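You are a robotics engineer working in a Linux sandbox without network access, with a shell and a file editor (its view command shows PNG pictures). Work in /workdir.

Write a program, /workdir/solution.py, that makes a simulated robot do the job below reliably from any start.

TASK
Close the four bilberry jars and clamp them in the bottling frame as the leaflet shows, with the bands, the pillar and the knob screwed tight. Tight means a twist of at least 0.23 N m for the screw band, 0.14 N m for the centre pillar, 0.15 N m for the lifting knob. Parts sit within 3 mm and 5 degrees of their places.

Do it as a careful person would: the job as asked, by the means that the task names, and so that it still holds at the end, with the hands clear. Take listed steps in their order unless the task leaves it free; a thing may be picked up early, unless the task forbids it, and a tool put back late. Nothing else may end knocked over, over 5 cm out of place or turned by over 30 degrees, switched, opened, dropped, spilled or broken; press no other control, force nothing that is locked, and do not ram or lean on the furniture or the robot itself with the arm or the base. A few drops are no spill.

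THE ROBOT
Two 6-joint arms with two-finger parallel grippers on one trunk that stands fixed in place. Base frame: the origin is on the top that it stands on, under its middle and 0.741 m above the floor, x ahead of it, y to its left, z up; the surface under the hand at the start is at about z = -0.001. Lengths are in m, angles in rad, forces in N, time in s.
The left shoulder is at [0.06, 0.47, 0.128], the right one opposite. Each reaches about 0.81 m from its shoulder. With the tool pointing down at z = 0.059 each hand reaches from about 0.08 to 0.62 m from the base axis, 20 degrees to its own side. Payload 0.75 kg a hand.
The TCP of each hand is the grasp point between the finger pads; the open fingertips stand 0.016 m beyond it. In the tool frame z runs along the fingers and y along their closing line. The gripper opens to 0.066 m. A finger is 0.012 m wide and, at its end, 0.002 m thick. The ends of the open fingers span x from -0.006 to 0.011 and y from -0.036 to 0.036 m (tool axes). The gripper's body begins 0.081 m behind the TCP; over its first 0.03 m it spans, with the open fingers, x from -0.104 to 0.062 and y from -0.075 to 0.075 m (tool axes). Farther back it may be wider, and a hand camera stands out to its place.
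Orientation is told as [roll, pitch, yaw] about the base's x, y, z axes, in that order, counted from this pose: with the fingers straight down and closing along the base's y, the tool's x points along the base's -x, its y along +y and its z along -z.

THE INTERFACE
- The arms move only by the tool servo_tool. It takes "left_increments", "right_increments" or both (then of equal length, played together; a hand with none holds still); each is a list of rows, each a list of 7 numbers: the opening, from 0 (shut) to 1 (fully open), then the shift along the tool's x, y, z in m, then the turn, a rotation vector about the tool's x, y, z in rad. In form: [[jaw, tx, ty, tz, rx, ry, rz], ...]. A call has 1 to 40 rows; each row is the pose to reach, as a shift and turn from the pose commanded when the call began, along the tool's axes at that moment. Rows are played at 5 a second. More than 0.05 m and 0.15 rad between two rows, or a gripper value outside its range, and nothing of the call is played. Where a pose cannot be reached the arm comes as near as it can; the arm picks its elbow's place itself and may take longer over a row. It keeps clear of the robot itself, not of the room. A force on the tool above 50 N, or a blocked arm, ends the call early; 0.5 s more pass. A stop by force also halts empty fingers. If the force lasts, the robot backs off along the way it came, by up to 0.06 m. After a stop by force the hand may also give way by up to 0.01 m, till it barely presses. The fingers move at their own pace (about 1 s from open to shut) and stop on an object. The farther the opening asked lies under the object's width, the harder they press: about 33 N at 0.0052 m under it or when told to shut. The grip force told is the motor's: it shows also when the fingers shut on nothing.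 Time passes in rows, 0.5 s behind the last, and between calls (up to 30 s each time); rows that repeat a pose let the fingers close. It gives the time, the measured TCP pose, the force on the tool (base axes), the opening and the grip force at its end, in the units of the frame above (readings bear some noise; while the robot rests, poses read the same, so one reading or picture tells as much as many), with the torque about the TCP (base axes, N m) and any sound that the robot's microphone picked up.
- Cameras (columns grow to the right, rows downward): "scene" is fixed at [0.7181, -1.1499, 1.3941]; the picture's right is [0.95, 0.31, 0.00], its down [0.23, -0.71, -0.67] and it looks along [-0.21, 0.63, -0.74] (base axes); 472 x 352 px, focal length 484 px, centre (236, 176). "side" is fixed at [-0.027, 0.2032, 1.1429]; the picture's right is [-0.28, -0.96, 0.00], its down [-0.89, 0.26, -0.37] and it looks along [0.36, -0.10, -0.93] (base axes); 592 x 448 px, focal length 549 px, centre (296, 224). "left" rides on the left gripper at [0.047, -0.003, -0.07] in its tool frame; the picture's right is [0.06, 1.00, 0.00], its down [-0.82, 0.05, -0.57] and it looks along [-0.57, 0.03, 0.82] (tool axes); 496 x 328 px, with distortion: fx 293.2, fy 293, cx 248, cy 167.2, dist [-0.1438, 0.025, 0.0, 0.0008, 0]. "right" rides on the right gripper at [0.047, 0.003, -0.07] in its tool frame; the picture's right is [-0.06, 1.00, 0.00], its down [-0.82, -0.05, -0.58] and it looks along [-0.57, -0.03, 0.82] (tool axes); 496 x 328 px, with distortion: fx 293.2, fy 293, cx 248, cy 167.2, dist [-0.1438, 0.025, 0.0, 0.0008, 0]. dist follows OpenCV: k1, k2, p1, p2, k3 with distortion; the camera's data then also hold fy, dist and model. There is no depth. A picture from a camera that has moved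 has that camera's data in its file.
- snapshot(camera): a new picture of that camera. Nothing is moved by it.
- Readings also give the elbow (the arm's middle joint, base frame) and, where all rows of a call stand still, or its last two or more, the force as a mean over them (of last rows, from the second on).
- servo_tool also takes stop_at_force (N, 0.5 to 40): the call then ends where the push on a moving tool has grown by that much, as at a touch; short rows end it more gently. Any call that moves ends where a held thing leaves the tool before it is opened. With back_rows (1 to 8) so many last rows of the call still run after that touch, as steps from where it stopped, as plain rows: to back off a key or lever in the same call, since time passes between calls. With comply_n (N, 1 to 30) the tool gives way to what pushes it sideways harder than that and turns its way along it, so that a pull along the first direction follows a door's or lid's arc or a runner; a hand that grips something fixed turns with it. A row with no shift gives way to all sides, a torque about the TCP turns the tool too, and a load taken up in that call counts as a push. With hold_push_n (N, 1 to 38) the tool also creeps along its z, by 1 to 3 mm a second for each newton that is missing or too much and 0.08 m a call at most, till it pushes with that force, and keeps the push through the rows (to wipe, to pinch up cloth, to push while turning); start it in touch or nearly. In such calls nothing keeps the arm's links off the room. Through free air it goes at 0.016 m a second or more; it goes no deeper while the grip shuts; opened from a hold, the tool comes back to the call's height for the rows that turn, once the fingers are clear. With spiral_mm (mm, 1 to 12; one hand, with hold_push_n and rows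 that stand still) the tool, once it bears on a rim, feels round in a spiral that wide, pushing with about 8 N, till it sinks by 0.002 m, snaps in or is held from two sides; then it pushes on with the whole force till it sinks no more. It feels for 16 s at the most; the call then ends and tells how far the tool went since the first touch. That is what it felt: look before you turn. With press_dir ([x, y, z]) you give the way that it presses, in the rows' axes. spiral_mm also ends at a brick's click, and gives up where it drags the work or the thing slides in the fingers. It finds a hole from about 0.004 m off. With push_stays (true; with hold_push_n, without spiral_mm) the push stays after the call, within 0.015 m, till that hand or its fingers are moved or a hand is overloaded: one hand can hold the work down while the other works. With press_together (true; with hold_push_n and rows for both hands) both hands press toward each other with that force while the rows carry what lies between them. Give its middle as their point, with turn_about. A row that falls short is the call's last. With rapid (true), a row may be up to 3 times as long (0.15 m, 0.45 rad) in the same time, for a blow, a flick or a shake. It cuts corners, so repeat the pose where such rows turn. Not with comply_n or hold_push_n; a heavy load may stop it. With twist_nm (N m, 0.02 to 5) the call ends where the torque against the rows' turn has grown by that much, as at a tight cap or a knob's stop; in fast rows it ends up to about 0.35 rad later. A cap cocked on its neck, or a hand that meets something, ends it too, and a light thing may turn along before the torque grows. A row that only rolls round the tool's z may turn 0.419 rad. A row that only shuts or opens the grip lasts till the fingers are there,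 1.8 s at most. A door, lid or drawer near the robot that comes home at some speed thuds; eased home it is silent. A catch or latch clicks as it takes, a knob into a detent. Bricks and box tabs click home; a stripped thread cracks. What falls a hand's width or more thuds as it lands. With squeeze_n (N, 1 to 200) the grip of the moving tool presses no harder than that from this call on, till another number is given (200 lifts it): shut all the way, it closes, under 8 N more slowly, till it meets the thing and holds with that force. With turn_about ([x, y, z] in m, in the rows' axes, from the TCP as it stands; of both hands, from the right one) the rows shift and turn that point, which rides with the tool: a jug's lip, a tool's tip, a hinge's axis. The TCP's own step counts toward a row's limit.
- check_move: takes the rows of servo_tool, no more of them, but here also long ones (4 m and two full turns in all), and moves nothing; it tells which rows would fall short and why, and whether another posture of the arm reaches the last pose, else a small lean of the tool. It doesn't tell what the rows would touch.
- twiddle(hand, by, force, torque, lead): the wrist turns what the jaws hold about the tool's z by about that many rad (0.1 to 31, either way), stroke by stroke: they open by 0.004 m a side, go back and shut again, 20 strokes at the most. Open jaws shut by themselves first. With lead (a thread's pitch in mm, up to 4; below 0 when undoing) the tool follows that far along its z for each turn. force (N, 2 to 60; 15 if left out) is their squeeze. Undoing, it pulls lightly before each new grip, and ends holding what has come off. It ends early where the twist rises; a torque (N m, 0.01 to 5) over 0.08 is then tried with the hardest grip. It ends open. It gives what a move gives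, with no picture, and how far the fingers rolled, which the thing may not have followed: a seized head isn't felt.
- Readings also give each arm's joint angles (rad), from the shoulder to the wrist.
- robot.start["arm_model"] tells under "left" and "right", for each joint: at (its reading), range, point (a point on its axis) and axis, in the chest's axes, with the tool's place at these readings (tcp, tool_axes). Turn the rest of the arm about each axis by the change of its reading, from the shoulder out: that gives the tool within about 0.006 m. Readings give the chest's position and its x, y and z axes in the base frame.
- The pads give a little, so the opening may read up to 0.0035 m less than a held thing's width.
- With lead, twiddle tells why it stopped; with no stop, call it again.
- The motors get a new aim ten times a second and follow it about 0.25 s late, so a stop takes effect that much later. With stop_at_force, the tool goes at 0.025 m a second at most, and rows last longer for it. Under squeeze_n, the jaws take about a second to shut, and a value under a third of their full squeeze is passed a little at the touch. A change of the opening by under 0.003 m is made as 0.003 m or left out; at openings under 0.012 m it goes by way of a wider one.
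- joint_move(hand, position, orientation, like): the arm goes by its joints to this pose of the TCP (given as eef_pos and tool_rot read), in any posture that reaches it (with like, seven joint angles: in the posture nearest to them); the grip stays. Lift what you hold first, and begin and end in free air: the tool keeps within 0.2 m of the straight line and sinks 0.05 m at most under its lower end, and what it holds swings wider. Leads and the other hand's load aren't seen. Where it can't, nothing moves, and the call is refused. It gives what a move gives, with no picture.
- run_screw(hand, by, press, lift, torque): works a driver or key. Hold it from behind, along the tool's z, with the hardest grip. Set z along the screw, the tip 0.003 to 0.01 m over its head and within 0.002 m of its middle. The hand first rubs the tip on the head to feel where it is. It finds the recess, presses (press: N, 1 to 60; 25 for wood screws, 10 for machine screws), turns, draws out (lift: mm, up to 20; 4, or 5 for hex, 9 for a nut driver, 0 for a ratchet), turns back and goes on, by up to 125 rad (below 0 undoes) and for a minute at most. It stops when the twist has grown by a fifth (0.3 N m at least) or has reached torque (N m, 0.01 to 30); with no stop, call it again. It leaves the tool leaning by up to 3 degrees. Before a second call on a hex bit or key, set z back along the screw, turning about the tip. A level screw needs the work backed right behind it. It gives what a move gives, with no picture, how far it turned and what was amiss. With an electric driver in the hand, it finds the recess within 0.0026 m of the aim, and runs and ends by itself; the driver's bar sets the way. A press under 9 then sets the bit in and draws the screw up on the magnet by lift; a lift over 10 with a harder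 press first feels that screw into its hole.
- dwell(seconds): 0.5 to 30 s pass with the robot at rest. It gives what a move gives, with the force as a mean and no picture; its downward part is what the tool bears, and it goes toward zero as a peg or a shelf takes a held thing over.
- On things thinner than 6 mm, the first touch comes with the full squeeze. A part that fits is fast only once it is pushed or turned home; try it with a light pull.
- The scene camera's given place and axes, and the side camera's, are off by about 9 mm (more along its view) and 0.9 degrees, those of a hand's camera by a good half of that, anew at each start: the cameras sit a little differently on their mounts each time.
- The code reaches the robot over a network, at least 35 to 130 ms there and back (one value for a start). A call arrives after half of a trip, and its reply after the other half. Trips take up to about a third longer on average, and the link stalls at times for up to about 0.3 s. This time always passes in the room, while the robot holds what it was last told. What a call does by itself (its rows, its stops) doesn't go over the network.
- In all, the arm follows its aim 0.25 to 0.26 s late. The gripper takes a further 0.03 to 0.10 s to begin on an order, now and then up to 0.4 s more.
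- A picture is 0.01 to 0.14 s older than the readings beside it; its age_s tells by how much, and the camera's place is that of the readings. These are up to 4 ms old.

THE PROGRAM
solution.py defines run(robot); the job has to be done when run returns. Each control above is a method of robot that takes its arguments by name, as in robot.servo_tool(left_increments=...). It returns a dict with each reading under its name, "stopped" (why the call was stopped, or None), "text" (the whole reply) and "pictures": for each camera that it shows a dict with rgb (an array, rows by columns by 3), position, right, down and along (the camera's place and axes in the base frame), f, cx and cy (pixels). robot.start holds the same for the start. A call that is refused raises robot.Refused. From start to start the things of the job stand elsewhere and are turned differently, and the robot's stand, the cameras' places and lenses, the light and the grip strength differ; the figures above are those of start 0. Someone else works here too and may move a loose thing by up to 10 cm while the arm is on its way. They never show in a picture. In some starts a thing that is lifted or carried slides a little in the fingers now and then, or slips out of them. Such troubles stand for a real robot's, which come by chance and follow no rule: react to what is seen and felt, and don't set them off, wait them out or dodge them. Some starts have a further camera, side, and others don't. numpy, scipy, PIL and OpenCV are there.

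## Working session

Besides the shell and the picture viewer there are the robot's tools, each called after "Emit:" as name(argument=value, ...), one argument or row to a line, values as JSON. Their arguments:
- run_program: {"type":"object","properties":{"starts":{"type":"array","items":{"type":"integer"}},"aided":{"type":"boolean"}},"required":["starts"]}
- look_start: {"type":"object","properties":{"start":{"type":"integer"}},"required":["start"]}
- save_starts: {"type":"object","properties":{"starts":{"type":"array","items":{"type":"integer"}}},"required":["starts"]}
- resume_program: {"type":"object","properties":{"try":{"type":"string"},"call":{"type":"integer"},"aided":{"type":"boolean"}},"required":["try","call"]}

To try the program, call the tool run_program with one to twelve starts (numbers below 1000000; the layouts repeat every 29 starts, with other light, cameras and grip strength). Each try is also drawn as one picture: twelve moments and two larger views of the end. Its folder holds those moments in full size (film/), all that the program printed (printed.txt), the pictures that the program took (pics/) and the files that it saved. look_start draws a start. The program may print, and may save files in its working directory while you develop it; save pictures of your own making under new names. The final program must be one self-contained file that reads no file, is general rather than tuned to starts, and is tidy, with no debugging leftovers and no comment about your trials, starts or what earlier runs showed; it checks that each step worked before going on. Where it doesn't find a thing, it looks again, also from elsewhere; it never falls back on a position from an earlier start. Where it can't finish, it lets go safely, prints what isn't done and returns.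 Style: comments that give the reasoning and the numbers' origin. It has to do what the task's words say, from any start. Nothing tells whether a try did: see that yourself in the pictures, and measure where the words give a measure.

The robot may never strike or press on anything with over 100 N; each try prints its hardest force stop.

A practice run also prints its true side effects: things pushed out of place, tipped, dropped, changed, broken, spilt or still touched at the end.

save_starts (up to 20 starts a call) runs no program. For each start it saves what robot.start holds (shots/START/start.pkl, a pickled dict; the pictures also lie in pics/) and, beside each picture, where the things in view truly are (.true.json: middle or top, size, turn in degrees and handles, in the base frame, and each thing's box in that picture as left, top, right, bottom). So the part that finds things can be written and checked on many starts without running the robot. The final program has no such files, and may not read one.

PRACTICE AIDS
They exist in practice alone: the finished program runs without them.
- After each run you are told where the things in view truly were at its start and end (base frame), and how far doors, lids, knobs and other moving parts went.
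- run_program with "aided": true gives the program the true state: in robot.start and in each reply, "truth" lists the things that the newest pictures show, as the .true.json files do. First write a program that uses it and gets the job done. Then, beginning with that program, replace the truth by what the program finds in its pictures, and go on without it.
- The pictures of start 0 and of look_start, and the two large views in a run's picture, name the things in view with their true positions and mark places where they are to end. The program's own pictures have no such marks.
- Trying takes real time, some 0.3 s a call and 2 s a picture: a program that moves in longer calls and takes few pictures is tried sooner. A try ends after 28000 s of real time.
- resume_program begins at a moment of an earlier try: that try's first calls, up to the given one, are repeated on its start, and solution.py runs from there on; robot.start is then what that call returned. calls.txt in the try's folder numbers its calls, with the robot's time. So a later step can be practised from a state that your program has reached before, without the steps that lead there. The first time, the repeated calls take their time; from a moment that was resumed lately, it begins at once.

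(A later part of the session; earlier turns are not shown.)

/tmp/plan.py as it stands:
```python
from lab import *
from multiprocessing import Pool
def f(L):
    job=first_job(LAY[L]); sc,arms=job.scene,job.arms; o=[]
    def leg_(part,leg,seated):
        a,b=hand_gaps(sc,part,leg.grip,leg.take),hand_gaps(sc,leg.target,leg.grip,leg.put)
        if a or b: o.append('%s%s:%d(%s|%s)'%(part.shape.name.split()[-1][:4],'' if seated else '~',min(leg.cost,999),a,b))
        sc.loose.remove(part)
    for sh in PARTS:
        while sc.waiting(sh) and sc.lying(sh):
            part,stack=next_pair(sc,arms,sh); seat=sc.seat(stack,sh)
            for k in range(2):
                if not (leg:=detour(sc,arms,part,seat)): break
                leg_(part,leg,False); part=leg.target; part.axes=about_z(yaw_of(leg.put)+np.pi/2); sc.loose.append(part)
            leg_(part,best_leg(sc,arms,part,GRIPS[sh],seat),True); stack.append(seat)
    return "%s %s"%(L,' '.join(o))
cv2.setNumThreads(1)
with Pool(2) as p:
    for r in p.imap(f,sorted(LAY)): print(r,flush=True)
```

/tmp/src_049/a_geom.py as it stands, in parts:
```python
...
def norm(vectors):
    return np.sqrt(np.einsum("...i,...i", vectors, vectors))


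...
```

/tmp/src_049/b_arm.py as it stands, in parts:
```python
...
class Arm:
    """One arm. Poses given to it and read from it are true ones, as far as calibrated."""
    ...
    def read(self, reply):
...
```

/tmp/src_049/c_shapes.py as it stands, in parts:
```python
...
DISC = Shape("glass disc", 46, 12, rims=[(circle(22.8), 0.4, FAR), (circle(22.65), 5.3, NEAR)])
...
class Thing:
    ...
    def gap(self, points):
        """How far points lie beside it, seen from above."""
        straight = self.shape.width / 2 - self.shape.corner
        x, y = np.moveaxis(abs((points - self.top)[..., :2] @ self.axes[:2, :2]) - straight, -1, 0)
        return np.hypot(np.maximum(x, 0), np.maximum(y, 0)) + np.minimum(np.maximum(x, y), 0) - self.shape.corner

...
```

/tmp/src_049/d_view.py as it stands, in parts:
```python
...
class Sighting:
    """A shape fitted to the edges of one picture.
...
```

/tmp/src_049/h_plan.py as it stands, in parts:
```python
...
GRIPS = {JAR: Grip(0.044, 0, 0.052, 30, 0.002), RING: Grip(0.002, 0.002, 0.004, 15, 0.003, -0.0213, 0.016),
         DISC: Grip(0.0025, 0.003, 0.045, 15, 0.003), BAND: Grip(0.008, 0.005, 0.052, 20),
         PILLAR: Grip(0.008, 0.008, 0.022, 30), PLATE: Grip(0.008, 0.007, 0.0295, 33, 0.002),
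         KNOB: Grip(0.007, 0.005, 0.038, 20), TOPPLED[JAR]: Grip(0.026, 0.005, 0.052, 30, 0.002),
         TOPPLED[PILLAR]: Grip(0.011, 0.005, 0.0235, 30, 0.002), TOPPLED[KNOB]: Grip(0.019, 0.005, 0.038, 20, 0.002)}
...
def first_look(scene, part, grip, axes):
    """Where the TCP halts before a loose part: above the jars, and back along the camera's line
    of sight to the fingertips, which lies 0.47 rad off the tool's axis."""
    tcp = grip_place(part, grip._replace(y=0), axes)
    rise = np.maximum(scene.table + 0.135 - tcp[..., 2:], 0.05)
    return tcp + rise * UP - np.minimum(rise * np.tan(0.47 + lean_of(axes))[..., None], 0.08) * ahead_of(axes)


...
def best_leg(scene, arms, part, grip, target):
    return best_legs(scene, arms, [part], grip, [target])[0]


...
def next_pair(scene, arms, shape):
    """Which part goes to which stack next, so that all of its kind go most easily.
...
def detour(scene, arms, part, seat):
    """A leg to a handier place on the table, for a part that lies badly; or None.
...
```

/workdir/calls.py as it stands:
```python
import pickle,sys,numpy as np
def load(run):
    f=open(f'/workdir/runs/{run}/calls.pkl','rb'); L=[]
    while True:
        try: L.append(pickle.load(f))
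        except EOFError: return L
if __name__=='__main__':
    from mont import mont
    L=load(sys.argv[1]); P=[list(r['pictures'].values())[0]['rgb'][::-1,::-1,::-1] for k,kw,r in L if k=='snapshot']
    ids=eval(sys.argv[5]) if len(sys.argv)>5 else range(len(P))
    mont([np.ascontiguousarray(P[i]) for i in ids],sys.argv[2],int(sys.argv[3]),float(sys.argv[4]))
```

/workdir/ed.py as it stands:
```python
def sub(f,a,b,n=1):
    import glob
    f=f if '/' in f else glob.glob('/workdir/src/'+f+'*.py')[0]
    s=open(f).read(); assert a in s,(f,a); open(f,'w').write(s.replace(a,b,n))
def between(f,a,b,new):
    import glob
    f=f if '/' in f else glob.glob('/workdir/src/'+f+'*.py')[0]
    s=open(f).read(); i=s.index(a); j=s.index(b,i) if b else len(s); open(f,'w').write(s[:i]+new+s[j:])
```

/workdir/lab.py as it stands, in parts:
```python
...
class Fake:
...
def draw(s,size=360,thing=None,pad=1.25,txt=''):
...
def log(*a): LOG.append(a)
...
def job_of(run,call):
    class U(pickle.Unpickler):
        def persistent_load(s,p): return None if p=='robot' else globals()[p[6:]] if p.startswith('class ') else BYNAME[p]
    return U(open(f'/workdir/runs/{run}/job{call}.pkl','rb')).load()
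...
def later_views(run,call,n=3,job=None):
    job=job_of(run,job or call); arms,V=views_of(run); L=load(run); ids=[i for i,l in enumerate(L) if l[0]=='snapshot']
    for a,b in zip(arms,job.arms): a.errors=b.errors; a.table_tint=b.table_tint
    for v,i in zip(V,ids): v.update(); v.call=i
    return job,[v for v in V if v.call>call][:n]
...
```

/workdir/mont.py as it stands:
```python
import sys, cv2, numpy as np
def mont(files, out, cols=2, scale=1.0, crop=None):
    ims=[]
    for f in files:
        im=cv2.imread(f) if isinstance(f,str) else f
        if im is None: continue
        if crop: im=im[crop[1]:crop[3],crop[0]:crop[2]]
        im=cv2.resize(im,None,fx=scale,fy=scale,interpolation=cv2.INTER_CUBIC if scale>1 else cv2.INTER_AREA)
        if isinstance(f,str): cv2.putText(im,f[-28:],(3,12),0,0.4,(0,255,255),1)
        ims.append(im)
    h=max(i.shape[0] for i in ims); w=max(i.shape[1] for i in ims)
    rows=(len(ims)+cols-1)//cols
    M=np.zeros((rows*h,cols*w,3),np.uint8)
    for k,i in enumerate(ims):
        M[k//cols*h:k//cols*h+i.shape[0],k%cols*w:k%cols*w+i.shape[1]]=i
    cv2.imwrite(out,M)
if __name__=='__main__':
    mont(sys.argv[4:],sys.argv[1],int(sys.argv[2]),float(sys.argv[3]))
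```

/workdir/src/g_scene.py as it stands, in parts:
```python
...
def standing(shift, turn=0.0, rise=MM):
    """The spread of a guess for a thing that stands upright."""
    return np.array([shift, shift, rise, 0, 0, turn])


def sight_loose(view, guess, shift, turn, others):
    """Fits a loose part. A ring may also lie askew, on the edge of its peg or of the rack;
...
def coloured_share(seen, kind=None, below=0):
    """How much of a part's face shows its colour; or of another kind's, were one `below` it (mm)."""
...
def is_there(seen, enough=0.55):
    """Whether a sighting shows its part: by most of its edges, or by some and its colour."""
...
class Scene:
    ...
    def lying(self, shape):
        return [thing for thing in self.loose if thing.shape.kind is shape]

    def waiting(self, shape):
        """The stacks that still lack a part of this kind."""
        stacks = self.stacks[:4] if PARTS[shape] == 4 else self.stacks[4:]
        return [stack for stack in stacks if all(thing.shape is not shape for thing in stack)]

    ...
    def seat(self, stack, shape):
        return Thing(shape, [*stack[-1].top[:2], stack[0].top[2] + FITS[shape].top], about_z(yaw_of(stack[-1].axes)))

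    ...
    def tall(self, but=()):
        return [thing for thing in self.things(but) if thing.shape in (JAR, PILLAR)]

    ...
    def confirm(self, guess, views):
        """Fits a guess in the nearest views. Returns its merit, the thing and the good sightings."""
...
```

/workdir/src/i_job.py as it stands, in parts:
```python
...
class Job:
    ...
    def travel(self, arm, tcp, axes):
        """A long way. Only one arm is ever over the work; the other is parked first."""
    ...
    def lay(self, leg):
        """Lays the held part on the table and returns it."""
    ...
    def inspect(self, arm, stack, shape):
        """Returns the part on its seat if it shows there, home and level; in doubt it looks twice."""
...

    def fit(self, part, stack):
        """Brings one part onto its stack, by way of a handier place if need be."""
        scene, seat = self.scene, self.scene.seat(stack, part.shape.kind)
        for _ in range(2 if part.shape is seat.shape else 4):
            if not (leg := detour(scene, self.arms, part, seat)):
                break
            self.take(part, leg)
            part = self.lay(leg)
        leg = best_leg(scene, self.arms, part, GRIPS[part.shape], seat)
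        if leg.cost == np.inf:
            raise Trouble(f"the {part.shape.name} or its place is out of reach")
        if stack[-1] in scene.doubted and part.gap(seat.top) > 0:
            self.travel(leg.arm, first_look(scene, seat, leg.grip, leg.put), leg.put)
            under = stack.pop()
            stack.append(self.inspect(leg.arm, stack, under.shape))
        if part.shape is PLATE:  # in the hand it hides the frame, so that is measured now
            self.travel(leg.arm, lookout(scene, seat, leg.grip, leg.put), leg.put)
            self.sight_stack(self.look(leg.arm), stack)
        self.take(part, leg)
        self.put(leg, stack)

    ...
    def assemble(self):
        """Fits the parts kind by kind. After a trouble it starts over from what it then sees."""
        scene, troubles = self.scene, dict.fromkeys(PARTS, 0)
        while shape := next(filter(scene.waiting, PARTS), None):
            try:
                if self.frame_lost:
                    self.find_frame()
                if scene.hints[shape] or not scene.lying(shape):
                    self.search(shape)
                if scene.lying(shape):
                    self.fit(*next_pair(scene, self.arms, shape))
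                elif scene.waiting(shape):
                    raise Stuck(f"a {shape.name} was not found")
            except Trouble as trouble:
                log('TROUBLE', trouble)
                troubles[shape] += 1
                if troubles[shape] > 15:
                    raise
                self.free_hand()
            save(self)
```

View /tmp/o.png

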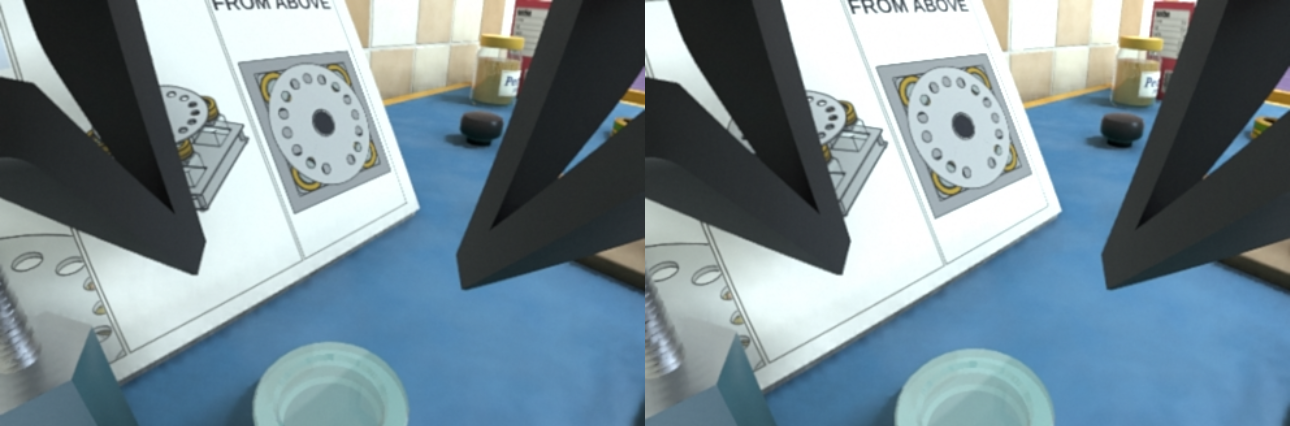

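```bash
cd /workdir && cat > /tmp/a.py <<'E'
from lab import *
job,V=later_views('050_start224',418,3); sc=job.scene
st=min(sc.waiting(DISC),key=lambda s:norm(s[-1].top-[.32,.21,.08])); g=sc.seat(st,DISC); print(g.top*1e3,[t.top*1e3 for t in st]); ims=[]
for v in V:
    s=sight_loose(v,g,.004,.5,sc.tall()); print((s.thing.top-g.top)*1e3,s.support,s.seen,coloured_share(s),is_there(s,0)); ims.append(draw(s,200,pad=1.6))
m,t,S=sc.confirm(g,V)
for v in V:
    s=Sighting(v,t,standing(.002),sc.tall()); print((s.thing.top-t.top)*1e3,norm(v.eye-t.top),s.support,s.seen,coloured_share(s),is_there(s,0)); ims.append(draw(s,200,pad=1.6))
cv2.imwrite('/tmp/o.png',np.hstack(ims))
# burden after the approach before a grip
B=[]
for run in sorted(d[5:] for d in glob.glob('runs/050*')):
    L=load(run); T=[l for l in open(f'runs/{run}/log.txt') if ' SEE ' in l and (' take ' in l or ' held ' in l)]
    for l in T:
        i=int(l[:4]); a=Arm(Fake(L[0][2]),L[i][1]['camera']); j=i-1
        while 'left_eef_pos' not in L[j][2]: j-=1
        a.read(L[j][2]); B.append((round(float(a.burden),1),run[-3:]))
print(len(B),sorted(b for b in B if b[1]!='225')[-8:],sorted(b[0] for b in B if b[1]=='225')[-16:])
E
python3 - < /tmp/a.py; cat /tmp/rings.py | tail -n +23; for r in 043 044 045 049 050; do echo $r askew $(cat runs/$r*/log.txt | grep -c "ring sits askew") notseat $(cat runs/$r*/log.txt | grep -c "ring is not on") put $(cat runs/$r*/log.txt | grep -c "PUT sealing") noclose $(cat runs/$r*/log.txt | grep -c "properly on the sealing") wedged $(cat runs/$r*/log.txt | grep -c "WEDGED"); done
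```

```text
[317.   206.77  84.92] [array([319.6 , 208.06,  22.92]), array([319.73, 208.46,  78.39]), array([317.  , 206.77,  77.93])]
[ 4.11  6.14 -0.45] 0.8888888888888888 1.0 0.8092365264892578 True
[ 0.23  4.42 -0.57] 0.7368421052631579 1.0 1.0 True
[ 2.18  1.23 -0.17] 0.5263157894736842 1.0 1.0 True
[ 0.01  0.07 -0.31] 0.23123787743436522 0.8888888888888888 1.0 0.8090095520019531 True
[-3.69 -1.64 -0.76] 0.2339582842690911 0.7105263157894737 1.0 1.0 True
[-1.33 -4.72 -0.74] 0.23424563984594513 0.5526315789473685 1.0 1.0 True
852 [(0.4, '224'), (0.4, '226'), (0.5, '219'), (0.5, '224'), (0.5, '226'), (0.6, '217'), (0.6, '220'), (0.6, '226')] [0.4, 7.5, 9.0, 9.6, 13.1, 14.3, 15.2, 15.4, 15.4, 15.8, 15.9, 16.0, 16.1, 16.3, 16.4, 16.7]
def hand(r,a,b):
    P=r['P']; return (P[b]['p']-P[a]['p'])@about_z(yaw_of(P[3]['R']))*1e3
043 askew 1 notseat 0 put 48 noclose 4 wedged 5
044 askew 1 notseat 0 put 47 noclose 5 wedged 0
045 askew 3 notseat 1 put 47 noclose 1 wedged 6
049 askew 2 notseat 0 put 48 noclose 6 wedged 15
050 askew 4 notseat 0 put 46 noclose 5 wedged 13
```

View /tmp/o.png

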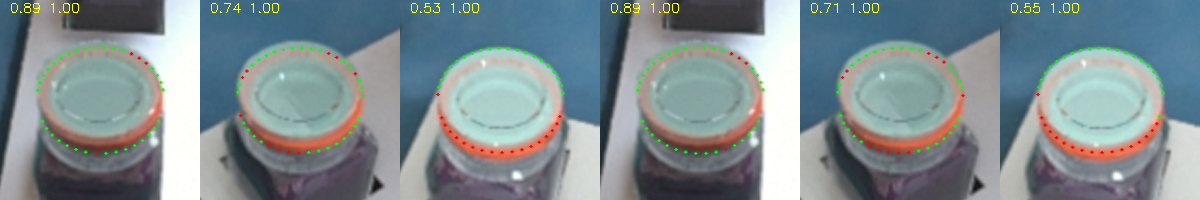

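```bash
cd /workdir && diff <(grep -A16 "def shed_ring" /tmp/src_045/i_job.py) <(grep -A16 "def shed_ring" src/i_job.py); awk '$1>=286 && $1<=328' runs/050_start217/log.txt | grep -vE "centre" | cut -c1-130; cat runs/04[3459]*/log.txt runs/050*/log.txt | grep " shut " | awk '$(NF-1)>0.002 && $(NF-1)<0.009 {printf "%.1f\n",$(NF-1)*1000}' | sort | uniq -c | tr '\n' ';' | tr -s ' '; f(){ awk -v r=$1 -v a=$2 -v b=$3 '$1>=a && $1<=b && $2=="SEE" && $4=="shed" {printf "runs/%s/seen/%03d.jpg ",r,$3}' runs/$1/log.txt; }; python3 mont.py /tmp/o.png 4 0.34 $(f 050_start217 304 315) $(f 050_start218 431 442) $(f 049_start209 310 321) $(f 049_start214 222 233)
```

```text
286 SEE 40 take sealing ring sup 0.91 seen 1.00 d [-0.09 -0.5   0.58] [0. 0. 0.]
290     lower 5.631 4.014 0.5568
291     lower 4.014 -1.55 0
292     lower 2.5 -2.847 0.1412
293     lower 2.5 -2.943 5.017
295   shut [-0.76 -0.48  2.95] [3. 3. 2.] 0.0456 0.1
300     lower 8.374 1.651 0
301     lower 2.5 -0.6195 0
302     lower 2.5 -0.6195 5.069
302   pose [-2.59  0.23 14.12] tilt [-10.  -6.] F [-2. -3.  8.] w 0.0442
302   pose [-2.59  0.23 14.12] tilt [-10.  -6.] F [-2. -3.  8.] w 0.0442
305 SEE 41 shed sealing ring sup 0.14 seen 1.00 d [ 2.86 11.71 10.5 ] [-0.24  5.26  0.04]
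305   WEDGED
308 SEE 42 shed sealing ring sup 0.13 seen 1.00 d [ 4.11 10.82  9.47] [ 1.27 -0.78 -0.01]
308   WEDGED
311 SEE 43 shed sealing ring sup 0.13 seen 1.00 d [ 3.08 11.37 10.51] [-1.47  1.67  0.02]
311   WEDGED
314 SEE 44 shed sealing ring sup 0.15 seen 1.00 d [ 5.11 10.1   7.51] [ 4.45  0.9  -0.05]
314   WEDGED
319 ===== sealing ring right lean 0.2 cost 1.619 [ 182.   -130.      0.29] [398.18   1.99  85.35]
321 SEE 45 take sealing ring sup 0.03 seen 1.00 d [ 5.47 -1.29 -1.  ] [0. 0. 0.]
321 TROUBLE the sealing ring is not where it was
321 SAVED
321 SEARCH sealing ring False [ 182.   -130.      0.29]
327   found sealing ring 0.7387 True 0.5861 [336.23 -83.23  23.79]
327 ===== sealing ring right lean 0 cost 3.123 [336.23 -83.23  23.79] [ 182.   -130.      0.29]
 1 2.3; 1 2.6; 6 2.9; 9 3.0; 7 3.1; 16 3.2; 12 3.3; 9 3.4; 22 3.5; 16 3.6; 12 3.7; 28 3.8; 11 3.9; 20 4.0; 32 4.1; 55 4.2; 34 4.3; 8 4.4; 1 4.5; 1 4.6; 1 4.9; 1 5.8; 1 7.0; 1 7.2; 1 7.4; 1 7.8;
```

View /tmp/o.png

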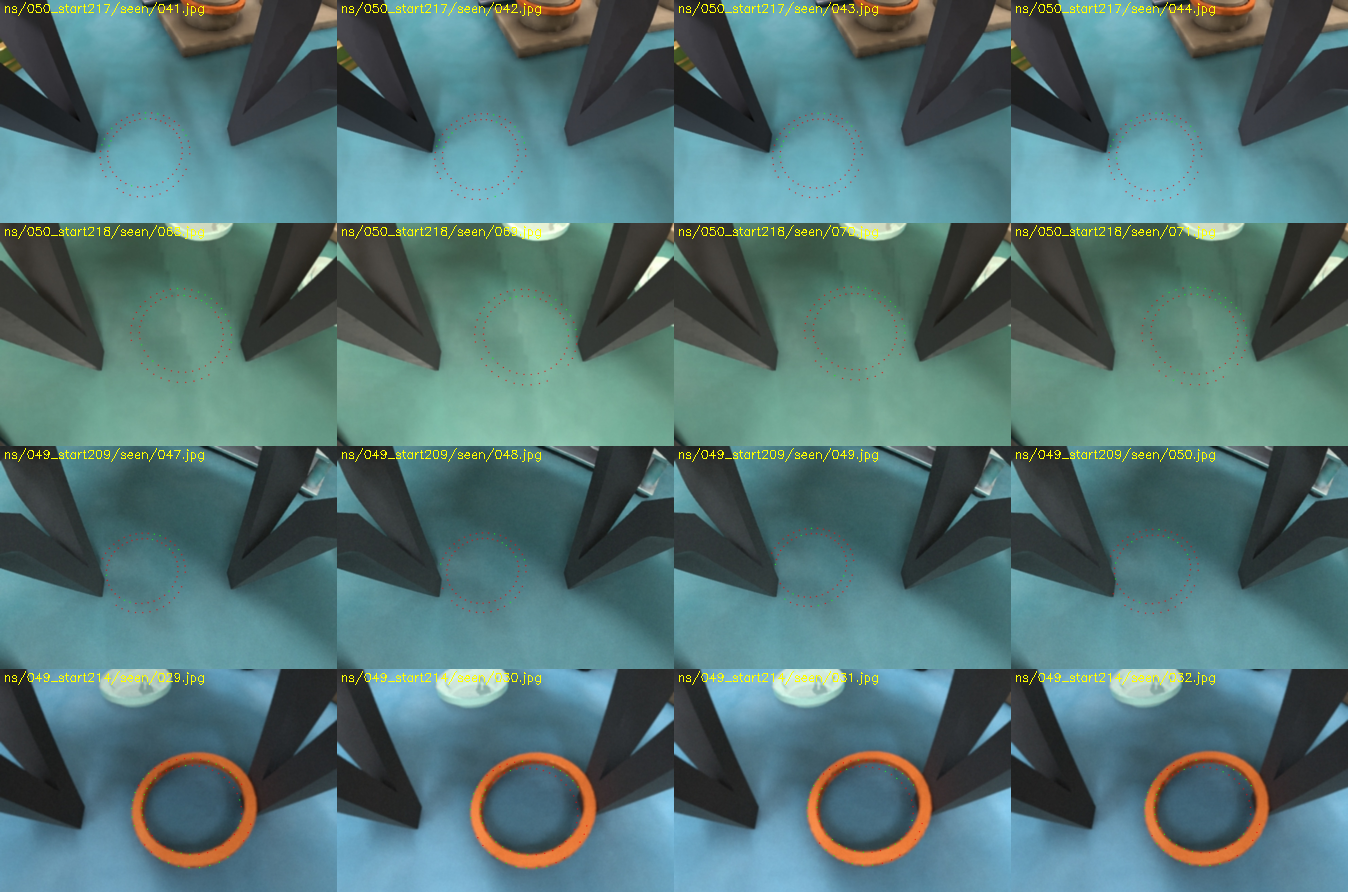

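```bash
cd /workdir && echo "Scene.barred=[]" >> lab.py; time S="22 12 3 9" python3 - < /tmp/plan.py
```

```text
22 CLEAR centre pillar 4 [254. 230.  55.] disc:8(ring12 jar13|) band:8(foot7|)
12 disc:17(frame5 jar11 jar12|)
3 ring~:9(jar6 frame12|) ring~:1(frame12|) disc:13(frame8 room10 jar12|)
9 ring~:1(frame12|) ring~:1(frame12|) ring~:16(jar4 ring8 frame12|)
real	2m35.661s
user	4m31.356s
sys	0m20.202s
```

```bash
cd /workdir && python3 - <<'E'
from ed import *
between('i','''    def review(self, stack):''','''    def fit(self''','''    def review(self):
        """Inspects the doubted parts once more, unless something lies on them."""
        scene = self.scene
        for stack in scene.stacks:
            if (part := stack[-1]) in scene.doubted and all(other.gap(part.top) > 0 for other in scene.loose):
                leg = best_leg(scene, self.arms, part, GRIPS[part.shape], part)
                self.travel(leg.arm, first_look(scene, part, leg.grip, leg.put), leg.put)
                stack.pop()
                stack.append(self.inspect(leg.arm, stack, part.shape))

''')
between('i','''                for stack in scene.stacks:
                    if stack[-1] in scene.doubted''','''                if scene.lying(shape):
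                    self.fit''','''                self.review()
''')
sub('i','''            part = self.lay(leg)
''','''            part = self.lay(leg)
            self.review()
''')
E
sed -n 30,80p src/a_geom.py; cat > /tmp/a.py <<'E'
from lab import *
job=job_of('050_start225',502); sc=job.scene
import cProfile,pstats
part,stack=next_pair(sc,job.arms,DISC); pr=cProfile.Profile(); pr.enable(); leg=detour(sc,job.arms,part,sc.seat(stack,DISC)); pr.disable(); print(leg and leg.cost)
s=pstats.Stats(pr); print(s.total_tt); print([(k[2][:20],v[0],round(v[2],1)) for k,v in sorted(s.stats.items(),key=lambda kv:-kv[1][2])[:8]])
E
python3 - < /tmp/a.py
```

```text
class Stuck(Exception):
    """The job cannot go on; the message says why."""


# ----------------------------------------------------------------------------------------
# Geometry and kinematics
# ----------------------------------------------------------------------------------------

UP = np.array([0.0, 0.0, 1.0])
DOWN = np.diag([-1.0, 1.0, -1.0])  # the tool's axes at roll = pitch = yaw = 0


def rotation(vector):
    return Rotation.from_rotvec(np.reshape(vector, (-1, 3))).as_matrix().reshape(np.shape(vector) + (3,))


def rotation_vector(matrix):
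    return Rotation.from_matrix(matrix).as_rotvec()


def about_z(angle):
    return (np.multiply.outer(np.cos(angle), [[1, 0, 0], [0, 1, 0], [0, 0, 0]]) + np.diag(UP)
            + np.multiply.outer(np.sin(angle), [[0, -1, 0], [1, 0, 0], [0, 0, 0]]))


def about_y(angle):
    return np.roll(about_z(angle), (-1, -1), (-2, -1))


def wrap(angle, period=2 * np.pi):
    return (angle + period / 2) % period - period / 2


def norm(vectors):
    return np.sqrt(np.einsum("...i,...i", vectors, vectors))


def unit(vectors):
    return vectors / np.maximum(norm(vectors), 1e-12)[..., None]


def bearing(vector):
    return np.arctan2(vector[..., 1], vector[..., 0])


def carried(offset):
    """Turns a shift and turn about one point into the same motion about a point `offset` away."""
    matrix = np.eye(6)
    matrix[:3, 3:] = np.cross(np.eye(3), offset).T
    return matrix

37.77797281724084
10.906208999999986
[('gap', 18327, 5.2), ('crowding', 208, 3.0), ("<method 'reduce' of ", 20041, 0.6), ('<built-in method sci', 208, 0.4), ('cross', 416, 0.2), ('<built-in method bui', 21449, 0.1), ('<built-in method num', 4211, 0.1), ("<method 'astype' of ", 1040, 0.1)]
```

```bash
cd /workdir && cat mk.sh final.sh lr && wc -l src/*.py && ls x && cat x/dev.py x/full.py x/r.py
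```

```text
#!/bin/bash
cat src/*.py "$@" > solution.py; python3 -m py_compile solution.py; date
#!/bin/bash
cat src/*.py | grep -vE "^\s*(if merit > 0.3: )?(log|show|save)\(" > solution.py; python3 -m py_compile solution.py; grep -nE "\b(log|show|save|state)\(" solution.py | grep -v np.log; wc -l solution.py; date
#!/bin/bash
# lr RUN : per start, one-line digest
for d in runs/$1*; do python3 - $d <<'P'
import sys,re
o=[]; L=open(sys.argv[1]+'/log.txt').read().split('\n'); st=0
for k,l in enumerate(L):
    n=l[:4].strip()
    if 'STIR' in l: st+=1
    if 'PUT' in l:
        w=l.split(' | ')[0].split()[-1]; o.append({'pillar':'I'}.get(w,w[0].upper())+'s'*st); st=0
    if 'TROUBLE' in l: o.append('[%s %s]'%(n,re.sub('the |sealing |glass |screw |bottling ','',l.split('TROUBLE ')[1])[:50])); st=0
    if 'SEARCH' in l: o.append('?' if 'False' in l else '??')
    for w in('BINDS','REGRIP','WEDGED'):
        if w in l: o.append(w.lower()+n)
    if 'DONE' in l: o.append('DONE '+n)
    if 'FATAL' in l: o.append('FATAL '+n+' '+next((x for x in L[k+1:] if x and x[0]!=' '),'')[-90:])
print(sys.argv[1].split('start')[1],' '.join(o))
P
done
   168 src/a_geom.py
   318 src/b_arm.py
   172 src/c_shapes.py
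   182 src/d_view.py
    69 src/e_calib.py
   113 src/f_find.py
   257 src/g_scene.py
   275 src/h_plan.py
   525 src/i_job.py
    13 src/j_run.py
  2092 total
base0.py
dev.py
e1.py
e2.py
e3.py
e4.py
e5.py
e6.py
e7.py
e8.py
e9.py
full.py
probe.py
r.py
vis0.py
# ---- dev logging ----
import pickle as _pk, os as _os, traceback as _tb
np.set_printoptions(precision=2,suppress=True,linewidth=200)
_LOG=open('log.txt','w'); _R=[None]; _N=[0]
def log(*a):
    print('%3d'%(_R[0].n if _R[0] else 0),*['%.4g'%x if isinstance(x,(float,np.floating)) else x for x in a],file=_LOG); _LOG.flush()
def show(txt,s):
    _os.makedirs('seen',exist_ok=True); v=s.view; t=s.thing; _N[0]+=1
    log('SEE',_N[0],txt,t.shape.name+'~'*(t.shape.kind is not t.shape),'sup %.2f seen %.2f'%(s.support,s.seen),'d',(t.top-s.guess.top)@v.tool*1e3,rotation_vector(t.axes@s.guess.axes.T)@v.tool*1e3)
    P=v.project(t.at(s.points)); ok=np.ones(len(P),bool)
    if hasattr(s,'planes') and len(s.planes)==len(P): ok=(abs(s.equations(t,1)[0])<.9)&(s.clear>.25)
    im=cv2.resize(np.clip(v.image[...,::-1],0,255).astype('u1'),None,fx=2,fy=2,interpolation=cv2.INTER_CUBIC)
    for p,o in zip(P,ok): cv2.circle(im,tuple(int(x) for x in np.round(16*(2*p+.5))),20,(0,255,0) if o else (0,0,255),-1,cv2.LINE_AA,4)
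    cv2.imwrite('seen/%03d.jpg'%_N[0],im[::-1,::-1])
    with open('seen/all.pkl','ab') as f: _pk.dump(dict(i=_N[0],call=_R[0].n,txt=txt,arm=v.arm.name,errors=v.arm.errors,angles=v.angles,read_pose=v.read_pose,width=v.width,shape=t.shape.name+'~'*(t.shape.kind is not t.shape),top=t.top,axes=t.axes,gtop=s.guess.top,gaxes=s.guess.axes,support=s.support,seen=s.seen,others=[(o.shape.name,o.top,o.axes) for o in s.others]),f)
def truth(txt='',near=None,r=.03):
    for t in _R[0].last.get('truth') or []:
        if near is None or norm(np.array(t['centre'][:2])-near[:2])<r: log('   TRUE',txt,t['name'],t['centre'],t['foot_top_z'],'yaw',t['yaw'],'tilt',t['tilt'],t['size'])
class Rec:
    def __init__(s,robot):
        s._r=robot; s.start=robot.start; s.Refused=robot.Refused; s.f=open('calls.pkl','wb'); s.n=0; s.last=robot.start; _pk.dump(('start',{},robot.start),s.f); _R[0]=s
    def __getattr__(s,k):
        def f(**kw):
            s.n+=1
            try: r=getattr(s._r,k)(**kw)
            except s.Refused as e:
                _pk.dump((k,kw,{'refused':str(e)}),s.f); s.f.flush(); log('REFUSED',k,e); raise
            _pk.dump((k,kw,r),s.f); s.f.flush(); s.last=r
            ex=[l for l in r['text'].split('\n') if not l.startswith(('left_','right_','chest','time','taken','truth')) and 'joints allow' not in l and 'stops so far' not in l]
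            if ex or r['stopped']: log('   [%s]'%k,' '.join(ex).replace('; the commanded pose is now the measured one',''),'| STOP' if r['stopped'] else '')
            return r
        return f
_SHAPES={s.name:s for s in (FRAME,JAR,RING,DISC,BAND,PILLAR,PLATE,KNOB,RACK,SPOT,*ARM_BASE,TRUNK_FOOT)}
_SHAPES.update({k.name+'~':s for k,s in TOPPLED.items()})
class _P(_pk.Pickler):
    def persistent_id(s,o):
        if isinstance(o,Rec): return 'robot'
        if isinstance(o,Shape): return o.name+'~'*(o.kind is not o)
        if isinstance(o,type) and globals().get(o.__name__) is o: return 'class '+o.__name__
class _U(_pk.Unpickler):
    def persistent_load(s,p): return _R[0] if p=='robot' else globals()[p[6:]] if p.startswith('class ') else _SHAPES[p]
def save(job):
    with open('job%d.pkl'%_R[0].n,'wb') as f: _P(f).dump(job)
    log('SAVED')
def restore(robot,run,call):
    Rec(robot).n=call
    return _U(open('/workdir/runs/%s/job%d.pkl'%(run,call),'rb')).load()
def resume(robot,*states):
    Rec(robot); best=None
    for run,call in states:
        job=_U(open('/workdir/runs/%s/job%d.pkl'%(run,call),'rb')).load()
        d=sum(norm(a.angles-a.links.angles(robot.start[a.name+'_joint angles'])) for a in job.arms)
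        if not best or d<best[0]: best=(d,job,run,call)
    _R[0].n=best[3]; log('RESUMED',best[2],best[0]); return best[1],best[2]
def true(name,near):
    T=[t for t in _R[0].last.get('truth') or [] if t['name']==name]
    return min(T,key=lambda t:norm(np.array(t['centre'])-near)) if T else dict(centre=[0,0,0],tilt=-1,yaw=0,foot_top_z=[0,0])
def in_hand(txt,a,sh):
    t=true(sh.name,a.tcp); log('   HAND',txt,(np.array(t['centre'])-a.tcp)@a.axes*1e3,'tilt',t['tilt'],'lean %.0f'%np.degrees(np.arccos(np.clip(-a.axes[2,2],-1,1))),'w',a.width,a.grip)
JARS=[('011_start0',111),('011_start1',109),('011_start26',113)]
def state(T):
    n='bilberry jar' if T.shape is JAR else T.shape.name; t=true(n,T.top); f=true('bottling frame',T.top); b=true('bilberry jar',T.top) if T.shape in (RING,DISC,BAND) else dict(centre=T.top,foot_top_z=f['foot_top_z'][:1]*2) if T.shape is JAR else dict(centre=f['centre'],foot_top_z=f['foot_top_z'][:1]*2)
    d=(np.array(t['centre'])-b['centre'])[:2]*1e3
    return '| TRUE '+('off %.0f top %.0f tilt %d'%(norm(d),(t['foot_top_z'][1]-b['foot_top_z'][1])*1e3,t['tilt']) if norm(d)<40 else '?')+' fr %d %s'%(f['yaw'],(np.array(f['centre'][:2])*1e3).round())
def midway(robot,run,saved,call,name):
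    Rec(robot).n=call; job=_U(open('/workdir/runs/%s/job%d.pkl'%(run,saved),'rb')).load(); log('RESUMED')
    for a in job.arms: a.read(robot.start); a.command,a.command_known=a.read_pose,False
    job.busy=job.arms[name=='right']; return job,job.busy
def which(robot):
    for s in range(40):
        d=_pk.load(open('/workdir/shots/%d/start.pkl'%s,'rb'))
        if all(norm(np.array(d[k])-robot.start[k])<.002 for k in('left_eef_pos','right_eef_pos')): return s
def overtighten(arm,torque,_t=tighten):
    if not _t(arm,torque): return False
    for by,n in ((-.01,22),(.015,45)):
        T=[]
        for i in range(n):
            arm.roll(by,.01); T.append('%.3f:%.2f'%(arm.angles[5],arm.twist))
        log('OVER',arm.pinch,' '.join(T))
    return True
def work(job,first=False,upto=None):
    try:
        if first: job.survey(); save(job)
        job.assemble()
        log('DONE')
    except Exception as e:
        log('FATAL',_tb.format_exc())
    try: job.free_hand(); job.park()
    except Exception as e: log('FATAL2',_tb.format_exc())
def run(robot): work(Job(Rec(robot)),True)
```

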